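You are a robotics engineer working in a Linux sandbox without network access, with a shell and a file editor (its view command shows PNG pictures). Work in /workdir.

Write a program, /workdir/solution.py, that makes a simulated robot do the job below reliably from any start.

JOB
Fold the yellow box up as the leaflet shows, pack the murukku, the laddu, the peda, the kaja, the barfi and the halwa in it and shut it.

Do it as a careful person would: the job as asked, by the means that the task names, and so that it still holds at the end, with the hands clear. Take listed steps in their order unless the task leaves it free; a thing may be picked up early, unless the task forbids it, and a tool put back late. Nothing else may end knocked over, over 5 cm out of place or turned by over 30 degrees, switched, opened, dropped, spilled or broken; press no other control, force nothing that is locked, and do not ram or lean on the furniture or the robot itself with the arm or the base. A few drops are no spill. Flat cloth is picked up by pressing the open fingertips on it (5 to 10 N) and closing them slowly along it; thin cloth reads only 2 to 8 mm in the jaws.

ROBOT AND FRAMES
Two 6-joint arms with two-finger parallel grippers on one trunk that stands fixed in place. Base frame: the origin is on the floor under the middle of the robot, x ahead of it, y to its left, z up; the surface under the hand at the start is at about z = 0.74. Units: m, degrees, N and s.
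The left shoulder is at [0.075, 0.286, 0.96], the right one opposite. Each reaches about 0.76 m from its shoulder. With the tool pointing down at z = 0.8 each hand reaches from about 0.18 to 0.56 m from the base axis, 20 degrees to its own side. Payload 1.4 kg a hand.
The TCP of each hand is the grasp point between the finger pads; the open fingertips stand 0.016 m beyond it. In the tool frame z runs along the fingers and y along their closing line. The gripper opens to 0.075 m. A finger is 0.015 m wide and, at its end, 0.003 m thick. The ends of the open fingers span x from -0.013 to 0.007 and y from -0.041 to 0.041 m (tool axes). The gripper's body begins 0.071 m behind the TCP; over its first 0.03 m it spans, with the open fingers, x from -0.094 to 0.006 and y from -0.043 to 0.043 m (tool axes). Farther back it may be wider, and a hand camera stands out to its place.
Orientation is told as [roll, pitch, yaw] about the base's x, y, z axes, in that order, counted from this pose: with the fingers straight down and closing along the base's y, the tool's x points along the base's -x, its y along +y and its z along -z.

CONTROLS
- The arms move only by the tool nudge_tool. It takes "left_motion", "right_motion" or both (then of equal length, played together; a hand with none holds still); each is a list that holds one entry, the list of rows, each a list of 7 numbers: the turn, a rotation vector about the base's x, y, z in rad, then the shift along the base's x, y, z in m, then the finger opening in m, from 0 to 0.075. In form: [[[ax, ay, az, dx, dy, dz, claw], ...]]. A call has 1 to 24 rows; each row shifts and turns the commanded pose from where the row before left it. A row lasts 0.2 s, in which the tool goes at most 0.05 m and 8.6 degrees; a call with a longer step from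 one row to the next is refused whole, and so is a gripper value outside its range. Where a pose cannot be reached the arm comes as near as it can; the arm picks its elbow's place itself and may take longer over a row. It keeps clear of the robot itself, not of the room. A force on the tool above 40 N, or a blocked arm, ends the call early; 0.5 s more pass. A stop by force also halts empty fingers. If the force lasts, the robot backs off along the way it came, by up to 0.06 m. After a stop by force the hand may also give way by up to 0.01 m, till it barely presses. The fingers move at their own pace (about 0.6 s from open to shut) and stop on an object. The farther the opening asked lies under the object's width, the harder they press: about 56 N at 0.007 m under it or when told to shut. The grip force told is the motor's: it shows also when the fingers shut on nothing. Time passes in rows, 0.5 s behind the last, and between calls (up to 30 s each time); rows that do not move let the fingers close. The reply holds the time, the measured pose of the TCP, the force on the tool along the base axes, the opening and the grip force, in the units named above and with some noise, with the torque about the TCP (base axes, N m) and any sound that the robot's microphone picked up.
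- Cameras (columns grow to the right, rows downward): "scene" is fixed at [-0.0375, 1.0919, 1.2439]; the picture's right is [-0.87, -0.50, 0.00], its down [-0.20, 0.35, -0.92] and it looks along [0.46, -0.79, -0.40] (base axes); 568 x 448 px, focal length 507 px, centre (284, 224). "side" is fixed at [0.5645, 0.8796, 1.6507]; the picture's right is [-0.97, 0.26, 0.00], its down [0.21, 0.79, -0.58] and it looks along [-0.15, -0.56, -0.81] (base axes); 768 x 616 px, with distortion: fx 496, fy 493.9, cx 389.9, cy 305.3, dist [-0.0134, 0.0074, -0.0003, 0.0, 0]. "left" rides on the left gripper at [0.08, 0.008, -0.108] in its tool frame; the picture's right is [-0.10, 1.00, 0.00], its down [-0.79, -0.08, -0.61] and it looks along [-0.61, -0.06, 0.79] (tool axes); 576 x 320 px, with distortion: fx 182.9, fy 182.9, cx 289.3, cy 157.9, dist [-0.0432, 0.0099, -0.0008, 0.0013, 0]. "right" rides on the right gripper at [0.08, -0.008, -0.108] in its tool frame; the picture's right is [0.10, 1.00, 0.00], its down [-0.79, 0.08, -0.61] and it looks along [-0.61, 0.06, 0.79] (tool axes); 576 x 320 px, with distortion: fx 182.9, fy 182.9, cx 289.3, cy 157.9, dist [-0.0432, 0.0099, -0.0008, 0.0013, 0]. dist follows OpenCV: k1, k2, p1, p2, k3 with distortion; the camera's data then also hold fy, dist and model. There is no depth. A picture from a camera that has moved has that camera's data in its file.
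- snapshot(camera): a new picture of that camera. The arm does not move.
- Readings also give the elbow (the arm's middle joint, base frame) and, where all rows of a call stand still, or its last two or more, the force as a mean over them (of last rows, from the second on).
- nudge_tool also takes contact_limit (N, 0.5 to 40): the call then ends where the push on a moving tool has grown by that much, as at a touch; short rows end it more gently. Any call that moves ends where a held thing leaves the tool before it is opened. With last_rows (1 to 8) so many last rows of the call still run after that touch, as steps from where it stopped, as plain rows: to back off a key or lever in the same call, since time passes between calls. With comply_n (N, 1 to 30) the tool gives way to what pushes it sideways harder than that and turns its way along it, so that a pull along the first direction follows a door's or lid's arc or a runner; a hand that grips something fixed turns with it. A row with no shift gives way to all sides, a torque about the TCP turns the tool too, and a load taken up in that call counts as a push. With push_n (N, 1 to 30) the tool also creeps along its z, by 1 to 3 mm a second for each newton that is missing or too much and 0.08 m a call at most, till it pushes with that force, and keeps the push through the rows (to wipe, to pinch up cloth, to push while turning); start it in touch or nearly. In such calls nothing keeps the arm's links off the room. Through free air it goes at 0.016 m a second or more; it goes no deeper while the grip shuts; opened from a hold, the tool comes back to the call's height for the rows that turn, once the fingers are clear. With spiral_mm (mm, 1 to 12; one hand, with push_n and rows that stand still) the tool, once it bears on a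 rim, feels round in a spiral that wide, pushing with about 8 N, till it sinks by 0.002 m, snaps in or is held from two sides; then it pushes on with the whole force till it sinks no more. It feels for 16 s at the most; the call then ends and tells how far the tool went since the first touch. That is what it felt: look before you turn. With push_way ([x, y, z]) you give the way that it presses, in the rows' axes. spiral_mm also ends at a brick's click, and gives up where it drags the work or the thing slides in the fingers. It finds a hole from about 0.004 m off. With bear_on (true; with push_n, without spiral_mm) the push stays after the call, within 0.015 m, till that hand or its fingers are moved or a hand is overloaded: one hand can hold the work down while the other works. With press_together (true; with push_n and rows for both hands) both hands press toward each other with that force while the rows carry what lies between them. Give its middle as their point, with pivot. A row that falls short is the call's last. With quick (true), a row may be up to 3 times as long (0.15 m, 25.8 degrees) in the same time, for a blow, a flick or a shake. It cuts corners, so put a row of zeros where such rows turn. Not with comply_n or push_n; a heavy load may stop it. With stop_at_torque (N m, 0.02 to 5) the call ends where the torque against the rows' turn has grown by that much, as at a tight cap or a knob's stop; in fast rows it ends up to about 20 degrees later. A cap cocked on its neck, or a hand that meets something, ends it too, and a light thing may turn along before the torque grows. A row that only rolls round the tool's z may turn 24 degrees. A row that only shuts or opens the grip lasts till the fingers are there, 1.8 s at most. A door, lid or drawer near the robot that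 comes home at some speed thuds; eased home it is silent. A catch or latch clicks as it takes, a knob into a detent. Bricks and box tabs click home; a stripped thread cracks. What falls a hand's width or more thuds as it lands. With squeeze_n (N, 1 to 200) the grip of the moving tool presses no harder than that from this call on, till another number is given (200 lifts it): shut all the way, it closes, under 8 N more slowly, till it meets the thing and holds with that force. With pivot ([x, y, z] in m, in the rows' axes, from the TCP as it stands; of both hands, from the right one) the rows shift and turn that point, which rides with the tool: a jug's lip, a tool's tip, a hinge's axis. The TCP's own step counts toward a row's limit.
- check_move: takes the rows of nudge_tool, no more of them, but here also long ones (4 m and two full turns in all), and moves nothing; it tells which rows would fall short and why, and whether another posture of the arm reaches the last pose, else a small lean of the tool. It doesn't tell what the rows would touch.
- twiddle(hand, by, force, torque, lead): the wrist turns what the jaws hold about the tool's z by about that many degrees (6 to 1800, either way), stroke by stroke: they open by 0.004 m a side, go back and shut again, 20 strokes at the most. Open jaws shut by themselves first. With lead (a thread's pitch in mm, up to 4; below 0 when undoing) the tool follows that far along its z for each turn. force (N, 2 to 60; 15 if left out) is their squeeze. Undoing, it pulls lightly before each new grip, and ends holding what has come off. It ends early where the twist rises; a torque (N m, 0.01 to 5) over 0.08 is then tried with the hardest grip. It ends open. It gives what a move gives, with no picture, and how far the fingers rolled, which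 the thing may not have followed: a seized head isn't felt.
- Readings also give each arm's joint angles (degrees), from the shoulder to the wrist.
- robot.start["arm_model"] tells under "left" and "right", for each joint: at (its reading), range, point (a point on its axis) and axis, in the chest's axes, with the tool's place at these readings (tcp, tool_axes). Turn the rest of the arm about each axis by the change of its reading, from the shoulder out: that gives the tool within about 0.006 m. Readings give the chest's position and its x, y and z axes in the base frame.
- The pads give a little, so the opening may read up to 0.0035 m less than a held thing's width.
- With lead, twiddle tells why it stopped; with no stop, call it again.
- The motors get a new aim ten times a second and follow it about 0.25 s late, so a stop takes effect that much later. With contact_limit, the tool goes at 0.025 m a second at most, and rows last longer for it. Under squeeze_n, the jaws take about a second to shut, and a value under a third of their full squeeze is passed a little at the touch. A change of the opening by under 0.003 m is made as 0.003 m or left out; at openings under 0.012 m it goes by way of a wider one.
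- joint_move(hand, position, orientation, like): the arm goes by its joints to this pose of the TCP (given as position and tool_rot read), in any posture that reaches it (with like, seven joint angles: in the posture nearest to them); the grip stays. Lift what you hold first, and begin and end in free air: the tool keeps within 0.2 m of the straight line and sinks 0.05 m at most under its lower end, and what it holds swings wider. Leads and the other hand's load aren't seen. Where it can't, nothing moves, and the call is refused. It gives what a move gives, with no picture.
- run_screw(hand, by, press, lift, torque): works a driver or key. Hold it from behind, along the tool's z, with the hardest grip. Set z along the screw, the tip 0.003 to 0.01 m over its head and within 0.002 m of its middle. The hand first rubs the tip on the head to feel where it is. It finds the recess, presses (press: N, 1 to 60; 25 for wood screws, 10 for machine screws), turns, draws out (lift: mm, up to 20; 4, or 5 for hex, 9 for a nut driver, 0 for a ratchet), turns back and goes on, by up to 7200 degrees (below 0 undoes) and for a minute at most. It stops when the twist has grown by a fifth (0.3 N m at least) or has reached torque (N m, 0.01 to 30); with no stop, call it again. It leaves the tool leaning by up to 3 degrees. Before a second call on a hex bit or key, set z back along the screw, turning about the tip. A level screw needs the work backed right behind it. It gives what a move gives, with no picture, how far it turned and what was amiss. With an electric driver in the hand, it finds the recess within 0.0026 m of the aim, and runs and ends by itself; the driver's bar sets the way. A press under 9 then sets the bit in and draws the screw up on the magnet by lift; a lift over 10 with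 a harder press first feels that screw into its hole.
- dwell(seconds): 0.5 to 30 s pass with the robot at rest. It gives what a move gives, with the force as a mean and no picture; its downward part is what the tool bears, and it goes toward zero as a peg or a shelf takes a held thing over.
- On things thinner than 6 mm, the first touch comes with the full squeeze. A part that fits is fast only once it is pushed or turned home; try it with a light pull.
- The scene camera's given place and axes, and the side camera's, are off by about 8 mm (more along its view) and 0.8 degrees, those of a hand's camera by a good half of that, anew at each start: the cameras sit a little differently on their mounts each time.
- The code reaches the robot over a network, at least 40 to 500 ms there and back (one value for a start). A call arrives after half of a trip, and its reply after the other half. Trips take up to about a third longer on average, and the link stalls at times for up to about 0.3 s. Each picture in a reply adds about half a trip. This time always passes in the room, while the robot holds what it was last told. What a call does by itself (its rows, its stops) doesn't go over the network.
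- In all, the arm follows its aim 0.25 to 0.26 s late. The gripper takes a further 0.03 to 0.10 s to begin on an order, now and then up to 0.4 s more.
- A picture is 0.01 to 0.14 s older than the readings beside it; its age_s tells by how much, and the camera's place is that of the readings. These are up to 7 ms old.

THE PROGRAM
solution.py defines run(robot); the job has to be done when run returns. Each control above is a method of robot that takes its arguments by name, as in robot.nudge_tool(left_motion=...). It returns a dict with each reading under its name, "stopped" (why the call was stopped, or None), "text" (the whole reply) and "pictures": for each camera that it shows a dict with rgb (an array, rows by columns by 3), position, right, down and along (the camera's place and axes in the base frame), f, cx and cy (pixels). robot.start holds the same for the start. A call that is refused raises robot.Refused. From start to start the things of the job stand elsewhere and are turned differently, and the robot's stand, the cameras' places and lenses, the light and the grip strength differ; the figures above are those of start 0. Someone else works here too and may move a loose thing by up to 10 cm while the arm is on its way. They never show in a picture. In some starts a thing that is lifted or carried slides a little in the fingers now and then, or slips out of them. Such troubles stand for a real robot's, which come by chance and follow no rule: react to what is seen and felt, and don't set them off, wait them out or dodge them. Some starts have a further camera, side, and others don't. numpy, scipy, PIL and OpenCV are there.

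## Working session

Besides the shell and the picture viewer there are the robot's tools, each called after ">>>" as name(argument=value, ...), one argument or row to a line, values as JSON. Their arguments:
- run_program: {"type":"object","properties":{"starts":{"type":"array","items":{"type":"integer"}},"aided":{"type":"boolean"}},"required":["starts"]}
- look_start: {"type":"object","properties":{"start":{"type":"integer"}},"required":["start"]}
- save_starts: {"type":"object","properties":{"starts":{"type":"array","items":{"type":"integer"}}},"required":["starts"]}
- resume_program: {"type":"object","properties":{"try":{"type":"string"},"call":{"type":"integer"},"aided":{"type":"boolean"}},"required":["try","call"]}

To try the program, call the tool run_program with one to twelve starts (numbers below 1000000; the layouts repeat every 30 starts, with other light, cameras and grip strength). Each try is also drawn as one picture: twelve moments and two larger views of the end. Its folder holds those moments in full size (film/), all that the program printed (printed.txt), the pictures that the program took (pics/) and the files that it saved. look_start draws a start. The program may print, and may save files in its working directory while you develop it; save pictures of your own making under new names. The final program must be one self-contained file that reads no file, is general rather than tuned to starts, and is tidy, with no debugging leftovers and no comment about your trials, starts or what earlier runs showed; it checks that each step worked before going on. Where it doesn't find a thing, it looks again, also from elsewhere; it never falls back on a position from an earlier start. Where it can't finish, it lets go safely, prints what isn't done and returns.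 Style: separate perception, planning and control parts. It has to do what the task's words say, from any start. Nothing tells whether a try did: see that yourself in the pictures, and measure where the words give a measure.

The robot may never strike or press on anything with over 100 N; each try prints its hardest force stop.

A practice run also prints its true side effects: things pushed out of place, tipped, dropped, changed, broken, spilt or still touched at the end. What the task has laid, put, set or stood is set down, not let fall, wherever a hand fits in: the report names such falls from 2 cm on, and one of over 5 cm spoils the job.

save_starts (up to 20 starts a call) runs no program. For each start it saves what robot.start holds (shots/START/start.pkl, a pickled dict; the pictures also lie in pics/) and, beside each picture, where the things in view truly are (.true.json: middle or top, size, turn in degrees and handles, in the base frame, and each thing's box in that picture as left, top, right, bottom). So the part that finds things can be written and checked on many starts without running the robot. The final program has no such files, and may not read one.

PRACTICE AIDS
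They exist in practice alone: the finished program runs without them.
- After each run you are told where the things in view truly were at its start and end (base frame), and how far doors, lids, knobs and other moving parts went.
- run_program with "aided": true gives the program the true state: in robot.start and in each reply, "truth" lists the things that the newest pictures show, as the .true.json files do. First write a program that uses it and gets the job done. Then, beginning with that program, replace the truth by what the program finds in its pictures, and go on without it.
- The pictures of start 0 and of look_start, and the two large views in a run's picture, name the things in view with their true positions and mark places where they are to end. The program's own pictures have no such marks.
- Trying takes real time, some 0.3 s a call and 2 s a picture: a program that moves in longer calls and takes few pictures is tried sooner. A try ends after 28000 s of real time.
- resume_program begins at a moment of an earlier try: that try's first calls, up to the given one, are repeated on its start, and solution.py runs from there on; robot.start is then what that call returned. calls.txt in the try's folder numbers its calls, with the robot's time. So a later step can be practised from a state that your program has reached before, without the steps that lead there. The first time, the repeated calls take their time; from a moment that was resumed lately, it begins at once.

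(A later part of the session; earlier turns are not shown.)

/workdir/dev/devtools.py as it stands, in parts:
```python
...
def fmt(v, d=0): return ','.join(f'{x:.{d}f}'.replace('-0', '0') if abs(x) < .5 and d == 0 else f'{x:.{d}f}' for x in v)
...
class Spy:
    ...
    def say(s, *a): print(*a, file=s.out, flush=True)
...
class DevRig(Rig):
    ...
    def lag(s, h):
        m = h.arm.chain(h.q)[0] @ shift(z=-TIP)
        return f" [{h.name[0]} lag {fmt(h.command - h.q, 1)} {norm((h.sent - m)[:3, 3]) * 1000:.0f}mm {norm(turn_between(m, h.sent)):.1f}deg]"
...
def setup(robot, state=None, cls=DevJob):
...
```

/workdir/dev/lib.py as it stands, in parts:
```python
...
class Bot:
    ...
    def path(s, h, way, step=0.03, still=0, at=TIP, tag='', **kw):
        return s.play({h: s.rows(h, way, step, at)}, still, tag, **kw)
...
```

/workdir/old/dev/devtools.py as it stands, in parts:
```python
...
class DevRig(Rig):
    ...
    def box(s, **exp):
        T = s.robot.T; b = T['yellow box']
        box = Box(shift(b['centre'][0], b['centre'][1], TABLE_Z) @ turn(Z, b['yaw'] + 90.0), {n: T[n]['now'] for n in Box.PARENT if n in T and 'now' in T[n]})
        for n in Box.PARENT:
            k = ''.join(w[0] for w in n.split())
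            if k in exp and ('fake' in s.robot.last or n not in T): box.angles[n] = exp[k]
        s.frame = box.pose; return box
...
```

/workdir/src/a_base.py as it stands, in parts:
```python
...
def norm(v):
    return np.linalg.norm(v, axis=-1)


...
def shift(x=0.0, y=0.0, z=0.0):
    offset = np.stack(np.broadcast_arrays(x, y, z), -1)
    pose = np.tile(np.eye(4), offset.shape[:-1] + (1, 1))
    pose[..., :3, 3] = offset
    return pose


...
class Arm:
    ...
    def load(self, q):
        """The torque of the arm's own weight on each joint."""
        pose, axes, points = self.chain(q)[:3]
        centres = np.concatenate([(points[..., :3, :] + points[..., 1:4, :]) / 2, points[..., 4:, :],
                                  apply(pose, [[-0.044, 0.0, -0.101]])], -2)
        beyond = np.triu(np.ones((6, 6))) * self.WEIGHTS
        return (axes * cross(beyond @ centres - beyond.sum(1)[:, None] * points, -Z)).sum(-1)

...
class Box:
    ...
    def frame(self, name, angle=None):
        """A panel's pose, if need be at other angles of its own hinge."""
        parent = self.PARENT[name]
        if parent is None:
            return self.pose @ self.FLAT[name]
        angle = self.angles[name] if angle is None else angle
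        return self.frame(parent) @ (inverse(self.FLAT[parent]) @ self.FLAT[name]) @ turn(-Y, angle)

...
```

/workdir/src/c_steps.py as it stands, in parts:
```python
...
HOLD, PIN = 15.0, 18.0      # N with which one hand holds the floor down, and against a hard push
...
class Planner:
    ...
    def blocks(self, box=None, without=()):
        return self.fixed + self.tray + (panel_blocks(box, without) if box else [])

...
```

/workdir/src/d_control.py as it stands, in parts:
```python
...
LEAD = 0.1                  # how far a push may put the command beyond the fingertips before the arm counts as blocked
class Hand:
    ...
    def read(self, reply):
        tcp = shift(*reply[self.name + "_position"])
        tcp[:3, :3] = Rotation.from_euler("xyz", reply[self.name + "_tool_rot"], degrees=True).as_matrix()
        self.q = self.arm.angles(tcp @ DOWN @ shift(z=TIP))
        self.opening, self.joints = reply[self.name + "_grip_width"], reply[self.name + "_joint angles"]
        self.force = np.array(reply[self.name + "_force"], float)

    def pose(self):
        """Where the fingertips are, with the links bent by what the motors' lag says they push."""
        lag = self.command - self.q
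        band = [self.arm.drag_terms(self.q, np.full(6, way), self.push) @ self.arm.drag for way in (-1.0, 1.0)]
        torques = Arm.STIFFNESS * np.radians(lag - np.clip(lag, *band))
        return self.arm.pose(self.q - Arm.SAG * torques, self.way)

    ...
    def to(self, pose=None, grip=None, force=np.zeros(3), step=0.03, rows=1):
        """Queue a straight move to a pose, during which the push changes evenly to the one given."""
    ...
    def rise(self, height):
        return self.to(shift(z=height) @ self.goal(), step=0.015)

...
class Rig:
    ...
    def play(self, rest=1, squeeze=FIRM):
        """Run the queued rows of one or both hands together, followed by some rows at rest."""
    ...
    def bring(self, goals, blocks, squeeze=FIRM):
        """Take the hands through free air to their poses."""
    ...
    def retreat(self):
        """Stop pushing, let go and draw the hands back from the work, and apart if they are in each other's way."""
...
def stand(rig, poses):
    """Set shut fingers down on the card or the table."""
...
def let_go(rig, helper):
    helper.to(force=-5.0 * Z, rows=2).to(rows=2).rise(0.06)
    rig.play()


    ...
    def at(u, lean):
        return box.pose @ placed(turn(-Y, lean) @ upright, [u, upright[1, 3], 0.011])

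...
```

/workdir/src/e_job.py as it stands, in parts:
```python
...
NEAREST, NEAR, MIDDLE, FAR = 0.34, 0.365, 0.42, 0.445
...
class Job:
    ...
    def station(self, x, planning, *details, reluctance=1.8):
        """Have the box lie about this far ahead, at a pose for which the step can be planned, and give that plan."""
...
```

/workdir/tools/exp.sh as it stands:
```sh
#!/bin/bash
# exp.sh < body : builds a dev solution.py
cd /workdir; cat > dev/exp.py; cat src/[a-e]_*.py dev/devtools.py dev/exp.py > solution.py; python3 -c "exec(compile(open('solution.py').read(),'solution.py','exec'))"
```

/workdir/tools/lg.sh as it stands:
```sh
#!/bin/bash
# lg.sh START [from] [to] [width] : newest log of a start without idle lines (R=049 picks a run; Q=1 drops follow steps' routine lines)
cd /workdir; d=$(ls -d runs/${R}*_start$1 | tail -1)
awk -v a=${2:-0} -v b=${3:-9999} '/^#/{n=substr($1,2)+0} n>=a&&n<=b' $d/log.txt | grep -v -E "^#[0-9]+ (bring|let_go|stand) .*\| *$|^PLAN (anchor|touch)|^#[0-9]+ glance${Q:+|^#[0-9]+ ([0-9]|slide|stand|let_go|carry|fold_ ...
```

>>> resume_program(
  try="076_start54",
  call=48,
  aided=true,
)

```text
start 54: the program ran to its end; ended at 158 s after 32 calls; force stops 0; side effects: none; picture: runs/083_start54/film.png
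truly, at the start (base frame, m): yellow box middle [0.305, 0.247, 0.741], turned -80.0 degrees; murukku middle [0.362, 0.005, 0.753], turned -104.0 degrees; yellow box inside top [0.306, 0.248, 0.743], turned -80.0 degrees; laddu middle [0.363, -0.085, 0.761], turned -97.0 degrees; peda middle [0.448, 0.005, 0.753], turned -90.0 degrees; kaja middle [0.449, -0.085, 0.753], turned -83.0 degrees; barfi middle [0.534, 0.006, 0.753], turned -76.0 degrees; halwa middle [0.535, -0.084, 0.754], turned -69.0 degrees; yellow box right side middle [0.326, 0.127, 0.741], turned to 0.0 degrees (shut 90.0, open 0.0); yellow box right back ear middle [0.436, 0.146, 0.741], turned to 0.0 degrees (shut 90.0, open 0.0); yellow box back wall middle [0.415, 0.267, 0.741], turned to -0.0 degrees (shut 90.0, open 0.0); yellow box right front ear middle [0.215, 0.108, 0.741], turned to -0.0 degrees (shut 90.0, open 0.0); yellow box front wall middle [0.194, 0.228, 0.741], turned to -0.0 degrees (shut 90.0, open 0.0); pink tray middle [0.449, -0.04, 0.747], turned -89.0 degrees; yellow box wall top middle [0.166, 0.223, 0.741], turned to -0.0 degrees (shut 90.0, open 0.0); yellow box right lid wing middle [0.543, 0.176, 0.741], turned to 0.0 degrees (shut 90.0, open 0.0)
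truly, at the end (base frame, m): yellow box middle [0.38, 0.239, 0.742], turned -91.0 degrees; murukku middle [0.362, 0.005, 0.753], turned -104.0 degrees; yellow box inside top [0.382, 0.238, 0.743], turned -91.0 degrees; laddu middle [0.363, -0.085, 0.761], turned -97.0 degrees; peda middle [0.448, 0.005, 0.753], turned -90.0 degrees; kaja middle [0.449, -0.085, 0.753], turned -83.0 degrees; barfi middle [0.534, 0.006, 0.753], turned -76.0 degrees; halwa middle [0.535, -0.084, 0.754], turned -69.0 degrees; yellow box right side middle [0.379, 0.116, 0.742], turned to 0.8 degrees (shut 90.0, open 0.0); yellow box right front ear middle [0.266, 0.118, 0.742], turned to 0.1 degrees (shut 90.0, open 0.0); yellow box front wall middle [0.268, 0.24, 0.742], turned to 0.0 degrees (shut 90.0, open 0.0); yellow box left side middle [0.381, 0.361, 0.742], turned to 0.0 degrees (shut 90.0, open 0.0); yellow box wall top middle [0.239, 0.24, 0.742], turned to -0.0 degrees (shut 90.0, open 0.0); yellow box back wall middle [0.492, 0.237, 0.741], turned to -0.0 degrees (shut 90.0, open 0.0); yellow box left front ear middle [0.269, 0.362, 0.742], turned to 0.0 degrees (shut 90.0, open 0.0); yellow box right back ear middle [0.491, 0.115, 0.742], turned to 0.0 degrees (shut 90.0, open 0.0)
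truly, parts that move: yellow box right side turns from 90 (shut) to 0 (open) degrees: 0 at the start, 0 to 3.7 on the way, 0.8 at the end; yellow box right back ear turns from 90 (shut) to 0 (open) degrees: 0 at the start, 0 to 0 on the way, 0 at the end; yellow box back wall turns from 90 (shut) to 0 (open) degrees: -0 at the start, -0 to -0 on the way, -0 at the end; yellow box right front ear turns from 90 (shut) to 0 (open) degrees: -0 at the start, -0 to 0.1 on the way, 0.1 at the end; yellow box front wall turns from 90 (shut) to 0 (open) degrees: -0 at the start, -0 to -0 on the way, 0 at the end; yellow box wall top turns from 90 (shut) to 0 (open) degrees: -0 at the start, -0 to -0 on the way, -0 at the end; yellow box right lid wing turns from 90 (shut) to 0 (open) degrees: 0 at the start, 0 to 0 on the way, 0 at the end; yellow box left side turns from 90 (shut) to 0 (open) degrees: 0 at the start, 0 to 0 on the way, 0 at the end
Trying again: stopped in row 23 (right hand): the arm was blocked (hand on something outside); the commanded pose is now the measured one
Trying again: stopped in row 23 (right hand): the arm was blocked (hand on something outside); the commanded pose is now the measured one
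```

```bash
cd /workdir; tools/lg.sh 54 0 170 260 | grep -v "bring\|glance" | head -30; cat > tools/raw.py <<'E'
import pickle,sys,glob,numpy as np
from scipy.spatial.transform import Rotation as R
def calls(d):
    f=open(d+'/raw.pkl','rb')
    while True:
        try: yield pickle.load(f)
        except EOFError: return
def feats(d):
    last=None
    for n,name,kw,r in calls(d):
        if name=='nudge_tool' and last:
            for h in ('left','right'):
                if h+'_motion' in kw:
                    rows=np.array(kw[h+'_motion'][0]); c=rows[:,3:6].sum(0); m=np.subtract(r[h+'_position'],last[h+'_position'])
                    yield n,h,len(rows),np.linalg.norm(c)*1e3,np.linalg.norm(m)*1e3,m@c/max(np.linalg.norm(c),1e-9)*1e3,np.linalg.norm(r[h+'_force']),(r['stopped'] or '') if h in (r['stopped'] or '') else ''
        if 'left_position' in r: last=r
if __name__=='__main__':
    for d in sorted(glob.glob('/workdir/runs/'+sys.argv[1]+'*')):
        for n,h,k,c,m,p,F,st in feats(d):
            if st or (c>8 and p<float(sys.argv[2])*c): print(d[14:],n,h[0],k,f'cmd {c:.0f} moved {m:.1f} along {p:.1f} ({p/c:.2f}) F {F:.0f}',st[11:75])
E
python3 tools/raw.py 083 0.3
```

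```text
PLAN raise the right side r5:0.08 l95:0.98 gap 14
LAG  [l lag 2.7,4.8,2.2,-4.8,-5.6,2.1 46mm 6.2deg]  [r lag 3.3,-2.5,-1.1,-16.1,-5.1,3.0 107mm 21.4deg]
#55 STOP raise_side stopped in row 23 (right hand): the arm was blocked (hand on something outside); the commanded pose is now the measured one | rs=3
#55 FAIL stopped in row 23 (right hand): the arm was blocked (hand on something outside); the commanded pose is now the measured 
#56 retreat l 8,27,4 e -1,0,0 F 1,-1,1 [l lag -0.3,-0.3,0.7,-0.1,0.5,-0.2 5mm 0.6deg] r -18,-154,3 e -1,2,0 F 0,2,2 [r lag -0.2,-0.0,0.9,-0.2,-0.5,-0.2 6mm 0.8deg] | rs=1
#57 retreat l 9,41,62 e -3,-1,-4 F 0,-1,-2 [l lag -0.4,-1.8,-0.8,0.7,1.0,-0.6 15mm 2.3deg] | 380,238,-1
#58 retreat r -34,-151,61 e 7,3,2 F -1,-2,-1 [r lag 0.3,-2.1,-0.1,1.2,0.5,0.9 18mm 1.4deg]
#64 LOOK 306/310 371,239,-1 e 0,0,1 rs=1(-0) rfe=0(+0) rbe=-0
PLAN raise the right side r5:0.14 l95:0.98 gap 13
LAG  [l lag 2.5,4.7,2.2,-4.3,-5.6,1.8 46mm 6.4deg]  [r lag 3.4,-2.0,-2.0,-14.6,-5.1,3.3 104mm 20.4deg]
#71 STOP raise_side stopped in row 23 (right hand): the arm was blocked (hand on something outside); the commanded pose is now the measured one
#71 FAIL stopped in row 23 (right hand): the arm was blocked (hand on something outside); the commanded pose is now the measured 
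#72 retreat l 9,25,4 e -1,0,0 F 0,0,2 [l lag -0.3,-0.2,0.7,-0.0,0.5,-0.2 5mm 0.6deg] r -16,-153,3 e -1,1,1 F 0,-1,1 [r lag -0.1,0.1,0.9,-0.2,-0.4,-0.2 6mm 0.8deg]
#73 retreat l 9,39,62 e -3,-2,-4 F 0,0,-2 [l lag -0.5,-1.5,-1.4,1.2,0.9,-0.7 16mm 2.1deg] | 380,239,-1
#74 retreat r -33,-150,60 e 8,6,2 F 1,0,-2 [r lag 0.3,-2.8,1.1,0.6,0.7,1.0 18mm 1.6deg]
#80 LOOK 301/301 371,239,-1 e 0,-1,1 rs=1(-0) rfe=0(-0) rbe=0(+0)
083_start54 54 l 23 cmd 41 moved 1.9 along 1.4 (0.03) F 6 
083_start54 54 r 23 cmd 152 moved 15.1 along 12.7 (0.08) F 3 row 23 (right hand): the arm was blocked (hand on something outs
083_start54 70 l 23 cmd 45 moved 3.0 along 2.6 (0.06) F 5 
083_start54 70 r 23 cmd 151 moved 16.6 along 15.9 (0.10) F 2 row 23 (right hand): the arm was blocked (hand on something outs
```

```bash
cd /workdir; cat > /tmp/blk.py <<'E'
def trial(job, rig, name, seq):
    plan = job.station(NEAR, job.planner.raise_side, name); box = job.box
    (worker, path), (helper, (hold,)) = plan.items()
    rig.bring({h: shift(z=0.04) @ p[0] for h, p in plan.items()}, job.planner.blocks(box))
    stand(rig, {worker: path[0], helper: hold}); txt = []
    out = box.frame(name, 0.0)[:3, 0]; down = -5.0 * Z
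    helper.to(hold, force=-PIN * Z + 5 * out, rows=3); worker.to(path[1], force=down, rows=3); rig.play()
    try:
        for P, k, rows, rest in seq:
            t = rig.robot.last['t']; worker.to(path[k], force=-P * out + down, rows=rows); txt.append(f'P{P}k{k}r{rows}+{rest}'); rig.play(rest)
            txt[-1] += f" {rig.robot.last['t'] - t:.1f}s {rig.lag(worker).split()[-2]}"
        worker.to(force=down, rows=5).to(path[0], rows=3).rise(0.04); rig.play(); let_go(rig, helper)
    except Failure as e:
        txt.append(f"STOP {str(e)[11:70]} {rig.robot.last['t'] - t:.1f}s"); rig.retreat()
    P = rig.robot.pose()
    if P is not None: job.box = job.box.at(job.gauge @ P)
    return ' | '.join(txt)
def run(robot):
    job, rig = setup(robot, '076_start54/state48.pkl'); job.trust = True
    for seq in ([(4, 1, 3, 1), (8, 1, 3, 1), (11, 1, 3, 1), (13, 1, 3, 1), (13, 1, 3, 1), (13, 1, 10, 1), (13, 1, 22, 1)],
                [(4, 1, 3, 0), (8, 1, 3, 0), (11, 1, 3, 0), (13, 1, 3, 0), (13, 2, 8, 0), (13, 3, 8, 0)],
                [(13, 1, 6, 0), (13, 2, 8, 1), (13, 3, 8, 1)],
                [(13, 1, 6, 1), (13, 2, 8, 3), (13, 3, 8, 3)],
                [(13, 1, 6, 6), (13, 2, 8, 3), (13, 3, 8, 3)],
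                [(9, 1, 6, 1), (13, 2, 8, 1), (13, 3, 8, 1)],
                [(10, 1, 6, 6), (10, 2, 8, 3), (10, 3, 8, 3)],
                [(13, 2, 16, 0), (13, 3, 8, 0)],
                [(13, 2, 16, 1), (13, 3, 8, 1)]):
        rig.robot.say('PROBE', trial(job, rig, 'right side', seq))
E
tools/exp.sh < /tmp/blk.py
```

```text
(no output)
```

>>> resume_program(
  try="076_start54",
  call=48,
  aided=true,
)

```text
start 54: the program ran to its end; ended at 312 s after 96 calls; force stops 0; side effects: none; picture: runs/084_start54/film.png
truly, at the start (base frame, m): yellow box middle [0.305, 0.247, 0.741], turned -80.0 degrees; murukku middle [0.362, 0.005, 0.753], turned -104.0 degrees; yellow box inside top [0.306, 0.248, 0.743], turned -80.0 degrees; laddu middle [0.363, -0.085, 0.761], turned -97.0 degrees; peda middle [0.448, 0.005, 0.753], turned -90.0 degrees; kaja middle [0.449, -0.085, 0.753], turned -83.0 degrees; barfi middle [0.534, 0.006, 0.753], turned -76.0 degrees; halwa middle [0.535, -0.084, 0.754], turned -69.0 degrees; yellow box right side middle [0.326, 0.127, 0.741], turned to 0.0 degrees (shut 90.0, open 0.0); yellow box right back ear middle [0.436, 0.146, 0.741], turned to 0.0 degrees (shut 90.0, open 0.0); yellow box back wall middle [0.415, 0.267, 0.741], turned to -0.0 degrees (shut 90.0, open 0.0); yellow box right front ear middle [0.215, 0.108, 0.741], turned to -0.0 degrees (shut 90.0, open 0.0); yellow box front wall middle [0.194, 0.228, 0.741], turned to -0.0 degrees (shut 90.0, open 0.0); pink tray middle [0.449, -0.04, 0.747], turned -89.0 degrees; yellow box wall top middle [0.166, 0.223, 0.741], turned to -0.0 degrees (shut 90.0, open 0.0); yellow box right lid wing middle [0.543, 0.176, 0.741], turned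 to 0.0 degrees (shut 90.0, open 0.0)
truly, at the end (base frame, m): yellow box middle [0.38, 0.24, 0.742], turned -91.0 degrees; murukku middle [0.362, 0.005, 0.753], turned -104.0 degrees; yellow box inside top [0.382, 0.24, 0.743], turned -91.0 degrees; laddu middle [0.363, -0.085, 0.761], turned -97.0 degrees; peda middle [0.448, 0.005, 0.753], turned -90.0 degrees; kaja middle [0.449, -0.085, 0.753], turned -83.0 degrees; barfi middle [0.534, 0.006, 0.753], turned -76.0 degrees; halwa middle [0.535, -0.084, 0.754], turned -69.0 degrees; yellow box right side middle [0.379, 0.118, 0.742], turned to 0.3 degrees (shut 90.0, open 0.0); yellow box right front ear middle [0.267, 0.119, 0.742], turned to 0.1 degrees (shut 90.0, open 0.0); yellow box front wall middle [0.268, 0.241, 0.742], turned to 0.0 degrees (shut 90.0, open 0.0); yellow box left side middle [0.382, 0.362, 0.742], turned to 0.0 degrees (shut 90.0, open 0.0); yellow box wall top middle [0.239, 0.242, 0.742], turned to -0.0 degrees (shut 90.0, open 0.0); yellow box left front ear middle [0.269, 0.363, 0.742], turned to 0.0 degrees (shut 90.0, open 0.0); yellow box inner wall middle [0.211, 0.242, 0.742], turned to -0.0 degrees (shut 90.0, open 0.0); yellow box right back ear middle [0.491, 0.117, 0.742], turned to 0.0 degrees (shut 90.0, open 0.0)
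truly, parts that move: yellow box right side turns from 90 (shut) to 0 (open) degrees: 0 at the start, 0 to 6.7 on the way, 0.3 at the end; yellow box right back ear turns from 90 (shut) to 0 (open) degrees: 0 at the start, 0 to 0.1 on the way, 0 at the end; yellow box back wall turns from 90 (shut) to 0 (open) degrees: -0 at the start, -0 to -0 on the way, 0 at the end; yellow box right front ear turns from 90 (shut) to 0 (open) degrees: -0 at the start, -0 to 0.1 on the way, 0.1 at the end; yellow box front wall turns from 90 (shut) to 0 (open) degrees: -0 at the start, -0 to -0 on the way, 0 at the end; yellow box wall top turns from 90 (shut) to 0 (open) degrees: -0 at the start, -0 to -0 on the way, -0 at the end; yellow box right lid wing turns from 90 (shut) to 0 (open) degrees: 0 at the start, 0 to 0 on the way, 0 at the end; yellow box left side turns from 90 (shut) to 0 (open) degrees: -0 at the start, -0 to -0 on the way, 0 at the end
```

```bash
cd /workdir; grep -h "PROBE" $(ls -d runs/*_start54 | tail -1)/log.txt | cut -c7-300; python3 tools/raw.py 084 0.3 | grep " r " | cut -c13-
```

```text
P4k1r3+1 1.6s 30mm | P8k1r3+1 1.7s 63mm | P11k1r3+1 1.6s 86mm | P13k1r3+1 1.6s 101mm | P13k1r3+1 1.6s 101mm | P13k1r10+1 3.0s 101mm | P13k1r22+1 5.5s 100mm
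P4k1r3+0 1.4s 30mm | P8k1r3+0 1.4s 60mm | P11k1r3+0 1.4s 82mm | P13k1r3+0 1.4s 98mm | P13k2r8+0 | STOP row 8 (right hand): the arm was blocked (hand on something  4.8s
P13k1r6+0 2.0s 101mm | P13k2r8+1 2.6s 91mm | P13k3r8+1 2.7s 85mm
P13k1r6+1 2.3s 104mm | P13k2r8+3 | STOP row 11 (right hand): the arm was blocked (hand on something 5.3s
P13k1r6+6 3.2s 103mm | P13k2r8+3 | STOP row 11 (right hand): the arm was blocked (hand on something 5.4s
P9k1r6+1 2.2s 72mm | P13k2r8+1 | STOP row 9 (right hand): the arm was blocked (hand on something  5.0s
P10k1r6+6 3.2s 77mm | P10k2r8+3 3.0s 68mm | P10k3r8+3 3.1s 63mm
P13k2r16+0 4.0s 90mm | P13k3r8+0 | STOP row 8 (right hand): the arm was blocked (hand on something  4.7s
P13k2r16+1 4.3s 89mm | P13k3r8+1 | STOP row 9 (right hand): the arm was blocked (hand on something  4.9s
52 r 4 cmd 20 moved 3.2 along 2.6 (0.13) F 6 
53 r 4 cmd 53 moved 11.5 along 11.2 (0.21) F 10 
54 r 4 cmd 35 moved 3.2 along 0.2 (0.01) F 6 
55 r 4 cmd 24 moved 1.2 along 1.0 (0.04) F 9 
56 r 4 cmd 16 moved 2.7 along 1.5 (0.09) F 17 
60 r 13 cmd 103 moved 37.3 along 17.5 (0.17) F 2 
62 r 2 cmd 29 moved 4.5 along -4.0 (-0.14) F 4 
64 r 4 cmd 21 moved 3.3 along 2.4 (0.12) F 6 
65 r 3 cmd 53 moved 10.4 along 10.2 (0.19) F 4 
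66 r 3 cmd 35 moved 5.7 along 4.4 (0.13) F 10 
67 r 3 cmd 24 moved 1.5 along 1.1 (0.05) F 10 
68 r 3 cmd 16 moved 1.7 along -0.1 (-0.01) F 10 
69 r 8 cmd 13 moved 13.3 along 13.2 (1.05) F 3 row 8 (right hand): the arm was blocked (hand on something outsi
78 r 4 cmd 21 moved 2.7 along 2.6 (0.12) F 6 
79 r 6 cmd 128 moved 17.8 along 16.2 (0.13) F 13 
82 r 14 cmd 81 moved 33.7 along 11.8 (0.15) F 1 
86 r 4 cmd 19 moved 3.2 along 2.7 (0.14) F 5 
87 r 7 cmd 129 moved 11.7 along 11.3 (0.09) F 14 
88 r 11 cmd 13 moved 12.2 along 10.3 (0.79) F 3 row 11 (right hand): the arm was blocked (hand on something outs
97 r 4 cmd 21 moved 3.1 along 2.4 (0.11) F 6 
98 r 12 cmd 129 moved 13.1 along 12.5 (0.10) F 14 
99 r 11 cmd 13 moved 11.8 along 10.8 (0.82) F 2 row 11 (right hand): the arm was blocked (hand on something outs
108 r 4 cmd 22 moved 3.3 along 3.0 (0.14) F 6 
109 r 7 cmd 97 moved 11.0 along 10.5 (0.11) F 10 
110 r 9 cmd 27 moved 11.3 along 4.8 (0.17) F 2 row 9 (right hand): the arm was blocked (hand on something outsi
119 r 4 cmd 22 moved 3.3 along 2.8 (0.13) F 5 
120 r 12 cmd 105 moved 15.6 along 15.3 (0.15) F 10 
127 r 4 cmd 22 moved 3.6 along 3.1 (0.14) F 7 
128 r 16 cmd 119 moved 15.6 along 15.1 (0.13) F 10 
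129 r 8 cmd 18 moved 9.3 along 7.0 (0.40) F 4 row 8 (right hand): the arm was blocked (hand on something outsi
138 r 4 cmd 22 moved 3.4 along 2.9 (0.13) F 5 
139 r 17 cmd 119 moved 15.6 along 15.0 (0.13) F 11 
140 r 9 cmd 18 moved 9.7 along 7.4 (0.42) F 4 row 9 (right hand): the arm was blocked (hand on something outsi
```

```bash
cd /workdir; grep -h "^LAG" runs/084_start54/log.txt; cat > /tmp/j.py <<'E'
import sys; sys.path.insert(0,'/workdir/tools')
from raw import *
for n,name,kw,r in calls('/workdir/runs/084_start54'):
    if n in (68,69,79,80,81,87,88,120,121): print(n,r['t'],r['right_joint angles'],r['right_force'],r['right_moment'],r['right_position'])
    if n==69: print(r['text'][:900])
E
python3 /tmp/j.py
```

```text
LAG  [r lag 3.3,-1.5,-0.9,-15.6,-5.0,3.5 97mm 19.7deg]
LAG  [r lag 3.0,-1.6,-0.9,-15.9,-5.3,3.0 98mm 20.1deg]
LAG  [r lag 3.2,-1.5,-1.2,-15.2,-5.4,3.3 98mm 19.8deg]
LAG  [r lag 3.3,-1.4,-1.4,-14.9,-5.0,3.5 97mm 19.4deg]
LAG  [r lag 1.8,-1.4,-0.4,-14.9,-8.0,4.1 89mm 19.4deg]
LAG  [r lag 1.7,-1.5,-0.2,-15.0,-8.4,3.9 88mm 19.5deg]
68 138.2 [51.7, 72.8, 0.0, 38.0, 62.8, 91.6, 44.7] [4.5, -9.3, 1.6] [-0.21, 0.03, -0.04] [0.3605, 0.123, 0.7636]
69 141.2 [56.4, 57.6, 0.0, 68.2, 40.3, 104.8, 48.7] [-1.2, -1.1, 1.9] [-0.03, 0.02, -0.01] [0.3489, 0.1165, 0.7635]
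t: 141.2
left_position: [0.3889, 0.2638, 0.758]
left_tool_rot: [-13.8, 2.0, 1.3]
left_force: [0.4, 2.2, 5.0]
left_moment: [-0.02, -0.03, 0.01]
left_grip_width: 0.0
left_grasp_force: 16.8
left_joint angles: [-0.7, 40.7, 0.0, 104.9, 36.2, 76.2, 0.7]
left_elbow: [0.2521, 0.3019, 1.1601]
right_position: [0.3489, 0.1165, 0.7635]
right_tool_rot: [1.0, -20.1, 5.8]
right_force: [-1.2, -1.1, 1.9]
right_moment: [-0.03, 0.02, -0.01]
right_grip_width: 0.0
right_grasp_force: 40.3
right_joint angles: [56.4, 57.6, 0.0, 68.2, 40.3, 104.8, 48.7]
right_elbow: [0.1939, -0.0971, 1.101]
right joints allow a turn about the tool's z of: [70.0, -170.0]
chest position: [-0.0002, 0.0001, 0.96]
chest axes: [[1.0, 0.0, 0.0001], [0.0, 1.0, 0.0], [-0.0001, 0.0, 1.0]]
stops so far: 1
stopped in row 8 (right hand): the arm was blocked (hand on something outside); the commanded pose is now the measured one
79 160.6 [51.5, 73.3, 0.0, 38.1, 62.0, 91.8, 44.5] [2.5, -12.8, 1.9] [-0.13, -0.07, -0.06] [0.3637, 0.1223, 0.759]
80 163.2 [56.5, 58.1, 0.0, 67.0, 39.7, 105.7, 48.6] [2.8, -7.8, 4.3] [-0.15, 0.12, -0.07] [0.3546, 0.122, 0.7655]
81 165.9 [54.4, 50.2, 0.0, 82.9, 25.4, 101.8, 60.1] [2.2, -8.8, 5.8] [-0.25, -0.06, 0.05] [0.355, 0.1182, 0.7698]
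87 182.7 [51.8, 71.6, 0.0, 41.7, 60.6, 91.3, 45.7] [0.1, -14.3, -0.4] [-0.12, -0.05, -0.07] [0.3563, 0.1212, 0.7589]
88 186.2 [56.9, 57.8, 0.0, 67.8, 41.1, 105.4, 50.5] [-1.7, 0.8, 1.8] [-0.02, 0.08, -0.03] [0.3455, 0.1178, 0.7634]
120 253.0 [51.8, 73.1, 0.0, 37.5, 63.4, 91.3, 45.7] [-0.5, -10.0, -0.8] [-0.09, -0.03, -0.07] [0.3584, 0.1245, 0.7641]
121 256.0 [57.0, 58.4, 0.0, 66.6, 40.7, 105.5, 49.6] [1.9, -5.6, 4.2] [-0.14, 0.12, 0.01] [0.3489, 0.1235, 0.7649]
```

```bash
cd /workdir; python3 - <<'E'
s=open('/tmp/blk.py').read()
s=s.replace("{rig.lag(worker).split()[-2]}","{rig.lag(worker).split()[-2]} j{(worker.command - worker.q)[3]:.1f} s{rig.robot.T[name]['now']}")
s=s.replace("worker.to(path[k], force=-P * out + down, rows=rows)","worker.to(shift(z=0.006 * (k > 3)) @ path[min(k, 3)], force=-P * out + [0, -5, -2.5, -1, 4][k] * Z, rows=rows)")
a=s.index("    for seq in"); b=s.index("        rig.robot.say('PROBE'")
s=s[:a]+'''    global LEAD; LEAD = 0.2
    for seq in ([(11, 1, 6, 1), (13, 1, 3, 1), (15, 1, 3, 1), (15, 1, 8, 1)],
                [(12, 1, 6, 1), (12, 2, 8, 1), (12, 3, 8, 1)],
                [(13, 1, 6, 1), (13, 2, 8, 1), (13, 3, 8, 1)],
                [(11, 1, 6, 1), (11, 2, 8, 1), (11, 3, 8, 1), (13, 3, 3, 1), (15, 3, 3, 1), (15, 3, 8, 1)],
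                [(10, 1, 6, 1), (10, 2, 8, 1), (10, 3, 8, 1), (13, 4, 3, 1), (14, 4, 3, 1)],
                [(10, 1, 6, 1), (10, 2, 8, 1), (13, 4, 14, 1)],
                [(11, 2, 16, 1), (11, 3, 8, 1), (13, 4, 3, 1)]):
'''+s[b:]
open('/tmp/blk.py','w').write(s)
E
tools/exp.sh < /tmp/blk.py
```

```text
(no output)
```

>>> resume_program(
  try="076_start54",
  call=48,
  aided=true,
)

```text
start 54: the program ran to its end; ended at 259 s after 75 calls; force stops 0; side effects: none; picture: runs/085_start54/film.png
truly, at the start (base frame, m): yellow box middle [0.305, 0.247, 0.741], turned -80.0 degrees; murukku middle [0.362, 0.005, 0.753], turned -104.0 degrees; yellow box inside top [0.306, 0.248, 0.743], turned -80.0 degrees; laddu middle [0.363, -0.085, 0.761], turned -97.0 degrees; peda middle [0.448, 0.005, 0.753], turned -90.0 degrees; kaja middle [0.449, -0.085, 0.753], turned -83.0 degrees; barfi middle [0.534, 0.006, 0.753], turned -76.0 degrees; halwa middle [0.535, -0.084, 0.754], turned -69.0 degrees; yellow box right side middle [0.326, 0.127, 0.741], turned to 0.0 degrees (shut 90.0, open 0.0); yellow box right back ear middle [0.436, 0.146, 0.741], turned to 0.0 degrees (shut 90.0, open 0.0); yellow box back wall middle [0.415, 0.267, 0.741], turned to -0.0 degrees (shut 90.0, open 0.0); yellow box right front ear middle [0.215, 0.108, 0.741], turned to -0.0 degrees (shut 90.0, open 0.0); yellow box front wall middle [0.194, 0.228, 0.741], turned to -0.0 degrees (shut 90.0, open 0.0); pink tray middle [0.449, -0.04, 0.747], turned -89.0 degrees; yellow box wall top middle [0.166, 0.223, 0.741], turned to -0.0 degrees (shut 90.0, open 0.0); yellow box right lid wing middle [0.543, 0.176, 0.741], turned to 0.0 degrees (shut 90.0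, open 0.0)
truly, at the end (base frame, m): yellow box middle [0.381, 0.24, 0.742], turned -91.0 degrees; murukku middle [0.362, 0.005, 0.753], turned -104.0 degrees; yellow box inside top [0.382, 0.24, 0.743], turned -91.0 degrees; laddu middle [0.363, -0.085, 0.761], turned -97.0 degrees; peda middle [0.448, 0.005, 0.753], turned -90.0 degrees; kaja middle [0.449, -0.085, 0.753], turned -83.0 degrees; barfi middle [0.534, 0.006, 0.753], turned -76.0 degrees; halwa middle [0.535, -0.084, 0.754], turned -69.0 degrees; yellow box right side middle [0.379, 0.118, 0.741], turned to -0.0 degrees (shut 90.0, open 0.0); yellow box front wall middle [0.268, 0.241, 0.742], turned to 0.0 degrees (shut 90.0, open 0.0); yellow box right front ear middle [0.267, 0.119, 0.742], turned to 0.1 degrees (shut 90.0, open 0.0); yellow box wall top middle [0.239, 0.241, 0.742], turned to -0.0 degrees (shut 90.0, open 0.0); yellow box left side middle [0.382, 0.362, 0.742], turned to 0.0 degrees (shut 90.0, open 0.0); yellow box left front ear middle [0.269, 0.363, 0.742], turned to 0.0 degrees (shut 90.0, open 0.0); yellow box right back ear middle [0.491, 0.117, 0.742], turned to 0.1 degrees (shut 90.0, open 0.0); yellow box inner wall middle [0.211, 0.242, 0.742], turned to -0.0 degrees (shut 90.0, open 0.0)
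truly, parts that move: yellow box right side turns from 90 (shut) to 0 (open) degrees: 0 at the start, 0 to 6.8 on the way, -0 at the end; yellow box right back ear turns from 90 (shut) to 0 (open) degrees: 0 at the start, 0 to 0.1 on the way, 0.1 at the end; yellow box back wall turns from 90 (shut) to 0 (open) degrees: -0 at the start, -0 to -0 on the way, 0 at the end; yellow box right front ear turns from 90 (shut) to 0 (open) degrees: -0 at the start, -0 to 0.1 on the way, 0.1 at the end; yellow box front wall turns from 90 (shut) to 0 (open) degrees: -0 at the start, -0 to -0 on the way, 0 at the end; yellow box wall top turns from 90 (shut) to 0 (open) degrees: -0 at the start, -0 to -0 on the way, -0 at the end; yellow box right lid wing turns from 90 (shut) to 0 (open) degrees: 0 at the start, 0 to 0 on the way, 0 at the end; yellow box left side turns from 90 (shut) to 0 (open) degrees: -0 at the start, -0 to -0 on the way, 0 at the end
```

```bash
cd /workdir; grep -h "PROBE\|^LAG" $(ls -d runs/*_start54 | tail -1)/log.txt | cut -c1-330
```

```text
PROBE P11k1r6+1 2.2s 84mm j-13.8 s6.8 | P13k1r3+1 1.7s 98mm j-16.1 s6.7 | P15k1r3+1 1.6s 115mm j-17.3 s-0.0 | P15k1r8+1 2.6s 116mm j-17.2 s0.0
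LAG  [r lag 3.0,-2.1,-1.5,-14.6,-4.4,3.2 99mm 19.8deg]
PROBE P12k1r6+1 2.2s 94mm j-13.3 s0.1 | P12k2r8+1 | STOP row 9 (right hand): the arm was blocked (hand on something  4.9s
LAG  [r lag 3.3,-2.5,-1.3,-16.3,-5.0,3.3 108mm 21.6deg]
PROBE P13k1r6+1 2.2s 100mm j-14.9 s3.2 | P13k2r8+1 | STOP row 9 (right hand): the arm was blocked (hand on something  5.0s
LAG  [r lag 2.0,-1.0,-0.4,-10.6,-5.1,2.0 63mm 13.1deg]
PROBE P11k1r6+1 | STOP row 7 (right hand): the arm was blocked; the commanded pose 4.5s
LAG  [r lag 3.0,-4.9,-5.1,-16.5,-8.4,4.3 162mm 28.9deg]
PROBE P10k1r6+1 2.2s 79mm j-11.7 s0.8 | P10k2r8+1 2.6s 79mm j-12.3 s3.1 | P10k3r8+1 2.7s 85mm j-12.0 s3.7 | P13k4r3+1 | STOP row 4 (right hand): the arm was blocked (hand on something  3.9s
LAG  [r lag 1.8,-5.0,-1.8,-17.6,-8.5,4.3 137mm 26.7deg]
PROBE P10k1r6+1 2.2s 79mm j-11.4 s0.0 | P10k2r8+1 2.6s 78mm j-12.3 s3.1 | P13k4r14+1 | STOP row 15 (right hand): the arm was blocked (hand on something 6.2s
PROBE P11k2r16+1 4.3s 19mm j-1.3 s-0.0 | P11k3r8+1 2.6s 19mm j-1.1 s-0.0 | P13k4r3+1 1.7s 25mm j0.2 s-0.0
```

```bash
cd /workdir; python3 - <<'E'
s=open('/tmp/blk.py').read()
a=s.index("    for seq in"); b=s.index("        rig.robot.say('PROBE'")
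s=s[:a]+'''    for seq in ([(13, 1, 6, 1), (13, 2, 8, 15), (13, 3, 8, 15), (13, 4, 3, 15)],
                [(13, 1, 6, 1), (13, 2, 8, 8), (13, 3, 8, 8), (13, 4, 3, 8)],
                [(11, 1, 6, 1), (11, 2, 8, 1), (11, 3, 8, 1), (11, 4, 3, 1)],
                [(10, 1, 6, 1), (10, 2, 8, 1), (10, 3, 8, 1), (10, 4, 3, 1)]):
'''+s[b:]
s=s.replace("        worker.to(force=down, rows=5)","            txt[-1] += ' ' + ' '.join(fmt(np.array(rig.robot.dwell(seconds=0.5)['right_joint angles'])[[1, 3, 4]] - np.array(worker.joints)[[1, 3, 4]], 1) for _ in range(4)) + '\\nPROBE  '\n        worker.to(force=down, rows=5)")
open('/tmp/blk.py','w').write(s)
E
tools/exp.sh < /tmp/blk.py
```

```text
(no output)
```

>>> resume_program(
  try="076_start54",
  call=48,
  aided=true,
)

```text
start 54: the program crashed; ended at 239 s after 79 calls; force stops 0; side effects: none; picture: runs/086_start54/film.png
truly, at the start (base frame, m): yellow box middle [0.305, 0.247, 0.741], turned -80.0 degrees; murukku middle [0.362, 0.005, 0.753], turned -104.0 degrees; yellow box inside top [0.306, 0.248, 0.743], turned -80.0 degrees; laddu middle [0.363, -0.085, 0.761], turned -97.0 degrees; peda middle [0.448, 0.005, 0.753], turned -90.0 degrees; kaja middle [0.449, -0.085, 0.753], turned -83.0 degrees; barfi middle [0.534, 0.006, 0.753], turned -76.0 degrees; halwa middle [0.535, -0.084, 0.754], turned -69.0 degrees; yellow box right side middle [0.326, 0.127, 0.741], turned to 0.0 degrees (shut 90.0, open 0.0); yellow box right back ear middle [0.436, 0.146, 0.741], turned to 0.0 degrees (shut 90.0, open 0.0); yellow box back wall middle [0.415, 0.267, 0.741], turned to -0.0 degrees (shut 90.0, open 0.0); yellow box right front ear middle [0.215, 0.108, 0.741], turned to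 -0.0 degrees (shut 90.0, open 0.0); yellow box front wall middle [0.194, 0.228, 0.741], turned to -0.0 degrees (shut 90.0, open 0.0); pink tray middle [0.449, -0.04, 0.747], turned -89.0 degrees; yellow box wall top middle [0.166, 0.223, 0.741], turned to -0.0 degrees (shut 90.0, open 0.0); yellow box right lid wing middle [0.543, 0.176, 0.741], turned to 0.0 degrees (shut 90.0, open 0.0)
truly, at the end (base frame, m): yellow box middle [0.383, 0.26, 0.742], turned -93.0 degrees; murukku middle [0.362, 0.005, 0.753], turned -104.0 degrees; yellow box inside top [0.385, 0.26, 0.743], turned -93.0 degrees; laddu middle [0.363, -0.085, 0.761], turned -97.0 degrees; peda middle [0.448, 0.005, 0.753], turned -90.0 degrees; kaja middle [0.449, -0.085, 0.753], turned -83.0 degrees; barfi middle [0.534, 0.006, 0.753], turned -76.0 degrees; halwa middle [0.535, -0.084, 0.754], turned -69.0 degrees; yellow box right side middle [0.377, 0.149, 0.762], turned to 53.9 degrees (shut 90.0, open 0.0); yellow box left side middle [0.391, 0.382, 0.742], turned to 0.1 degrees (shut 90.0, open 0.0); yellow box right back ear middle [0.488, 0.142, 0.762], turned to 0.1 degrees (shut 90.0, open 0.0); yellow box left back ear middle [0.502, 0.375, 0.742], turned to 0.0 degrees (shut 90.0, open 0.0); yellow box right front ear middle [0.265, 0.155, 0.762], turned to 0.1 degrees (shut 90.0, open 0.0); yellow box left front ear middle [0.278, 0.388, 0.742], turned to 0.0 degrees (shut 90.0, open 0.0); yellow box back wall middle [0.496, 0.253, 0.742], turned to -0.0 degrees (shut 90.0, open 0.0); yellow box front wall middle [0.271, 0.267, 0.742], turned to 0.0 degrees (shut 90.0, open 0.0)
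truly, parts that move: yellow box right side turns from 90 (shut) to 0 (open) degrees: 0 at the start, 0 to 100.2 on the way, 53.9 at the end; yellow box right back ear turns from 90 (shut) to 0 (open) degrees: 0 at the start, 0 to 0.1 on the way, 0.1 at the end; yellow box back wall turns from 90 (shut) to 0 (open) degrees: -0 at the start, -0 to -0 on the way, -0 at the end; yellow box right front ear turns from 90 (shut) to 0 (open) degrees: -0 at the start, -0 to 0.1 on the way, 0.1 at the end; yellow box front wall turns from 90 (shut) to 0 (open) degrees: -0 at the start, -0 to -0 on the way, 0 at the end; yellow box wall top turns from 90 (shut) to 0 (open) degrees: -0 at the start, -0 to -0 on the way, 0 at the end; yellow box right lid wing turns from 90 (shut) to 0 (open) degrees: 0 at the start, 0 to 0 on the way, 0 at the end; yellow box left side turns from 90 (shut) to 0 (open) degrees: -0 at the start, -0 to 0.1 on the way, 0.1 at the end
Traceback (most recent call last):
  File "solution.py", line 2382, in run
    rig.robot.say('PROBE', trial(job, rig, 'right side', seq))
                           ~~~~~^^^^^^^^^^^^^^^^^^^^^^^^^^^^^
  File "solution.py", line 2358, in trial
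    plan = job.station(NEAR, job.planner.raise_side, name); box = job.box
  File "solution.py", line 2075, in station
    self.move_box(pose)
    ~~~~~~~~~~~~~^^^^^^
  File "solution.py", line 2059, in move_box
    self.hover(plan)
    ~~~~~~~~~~^^^^^^
  File "solution.py", line 2050, in hover
    self.approach({hand: shift(z=height) @ path[0] for hand, path in plan.items()})
    ~~~~~~~~~~~~~^^^^^^^^^^^^^^^^^^^^^^^^^^^^^^^^^^^^^^^^^^^^^^^^^^^^^^^^^^^^^^^^^^
  File "solution.py", line 2047, in approach
    self.check_box([self.rig.view(hand) for hand in goals])
    ~~~~~~~~~~~~~~^^^^^^^^^^^^^^^^^^^^^^^^^^^^^^^^^^^^^^^^^
  File "solution.py", line 2039, in check_box
    raise Failure("the box is not where it was")
<run_path>.Failure: the box is not where it was
```

```bash
cd /workdir; grep -h "PROBE\|^LAG" $(ls -d runs/*_start54 | tail -1)/log.txt | cut -c1-330
```

```text
LAG  [r lag 2.0,-4.4,-3.8,-13.7,-8.6,3.6 132mm 24.3deg]
PROBE P13k1r6+1 2.2s 100mm j-15.3 s3.9 0.0,-0.1,0.1 0.0,-0.1,0.1 0.0,-0.1,0.1 0.0,-0.2,0.1
PROBE   | P13k2r8+15 5.4s 102mm j-15.0 s3.3 0.0,0.0,-0.1 0.0,0.0,-0.1 0.0,0.1,-0.2 -0.1,0.1,-0.2
PROBE   | P13k3r8+15 5.4s 107mm j-14.9 s3.9 0.0,0.0,0.0 0.0,0.0,0.0 -0.1,0.1,0.0 -0.1,0.1,-0.1
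PROBE   | P13k4r3+15 | STOP row 18 (right hand): the arm was blocked (hand on something 6.7s
LAG  [r lag 0.4,-2.0,-1.2,-0.8,-0.8,0.8 33mm 4.2deg]
PROBE P13k1r6+1 2.2s 104mm j-14.4 s5.2 0.0,0.0,0.0 0.0,0.0,0.0 0.0,0.1,0.0 0.0,0.1,0.0
PROBE   | P13k2r8+8 4.1s 102mm j-15.2 s9.7 0.0,0.0,0.0 -0.1,0.0,0.0 -0.1,0.0,0.0 -0.1,0.1,-0.1
PROBE   | P13k3r8+8 4.1s 105mm j-14.9 s10.5 0.0,0.0,0.0 0.0,0.1,-0.1 -0.1,0.2,-0.2 -0.1,0.2,-0.3
PROBE   | P13k4r3+8 | STOP row 11 (right hand): the arm was blocked; the commanded pos 5.3s
LAG  [r lag 0.5,-3.4,-2.2,-6.0,-3.4,1.6 75mm 12.4deg]
PROBE P11k1r6+1 2.3s 36mm j-5.3 s100.0 0.0,0.1,-0.1 0.0,0.1,-0.1 0.0,0.1,-0.1 0.0,0.1,-0.1
PROBE   | P11k2r8+1 2.6s 40mm j-4.9 s98.7 0.0,0.1,-0.1 0.0,0.1,-0.1 0.0,0.2,-0.2 -0.1,0.2,-0.2
PROBE   | P11k3r8+1 2.7s 49mm j-5.0 s90.8 0.0,0.0,0.0 0.0,0.1,0.0 -0.1,0.3,-0.2 -0.2,0.3,-0.2
PROBE   | P11k4r3+1 | STOP row 4 (right hand): the arm was blocked (hand on something  3.9s
```

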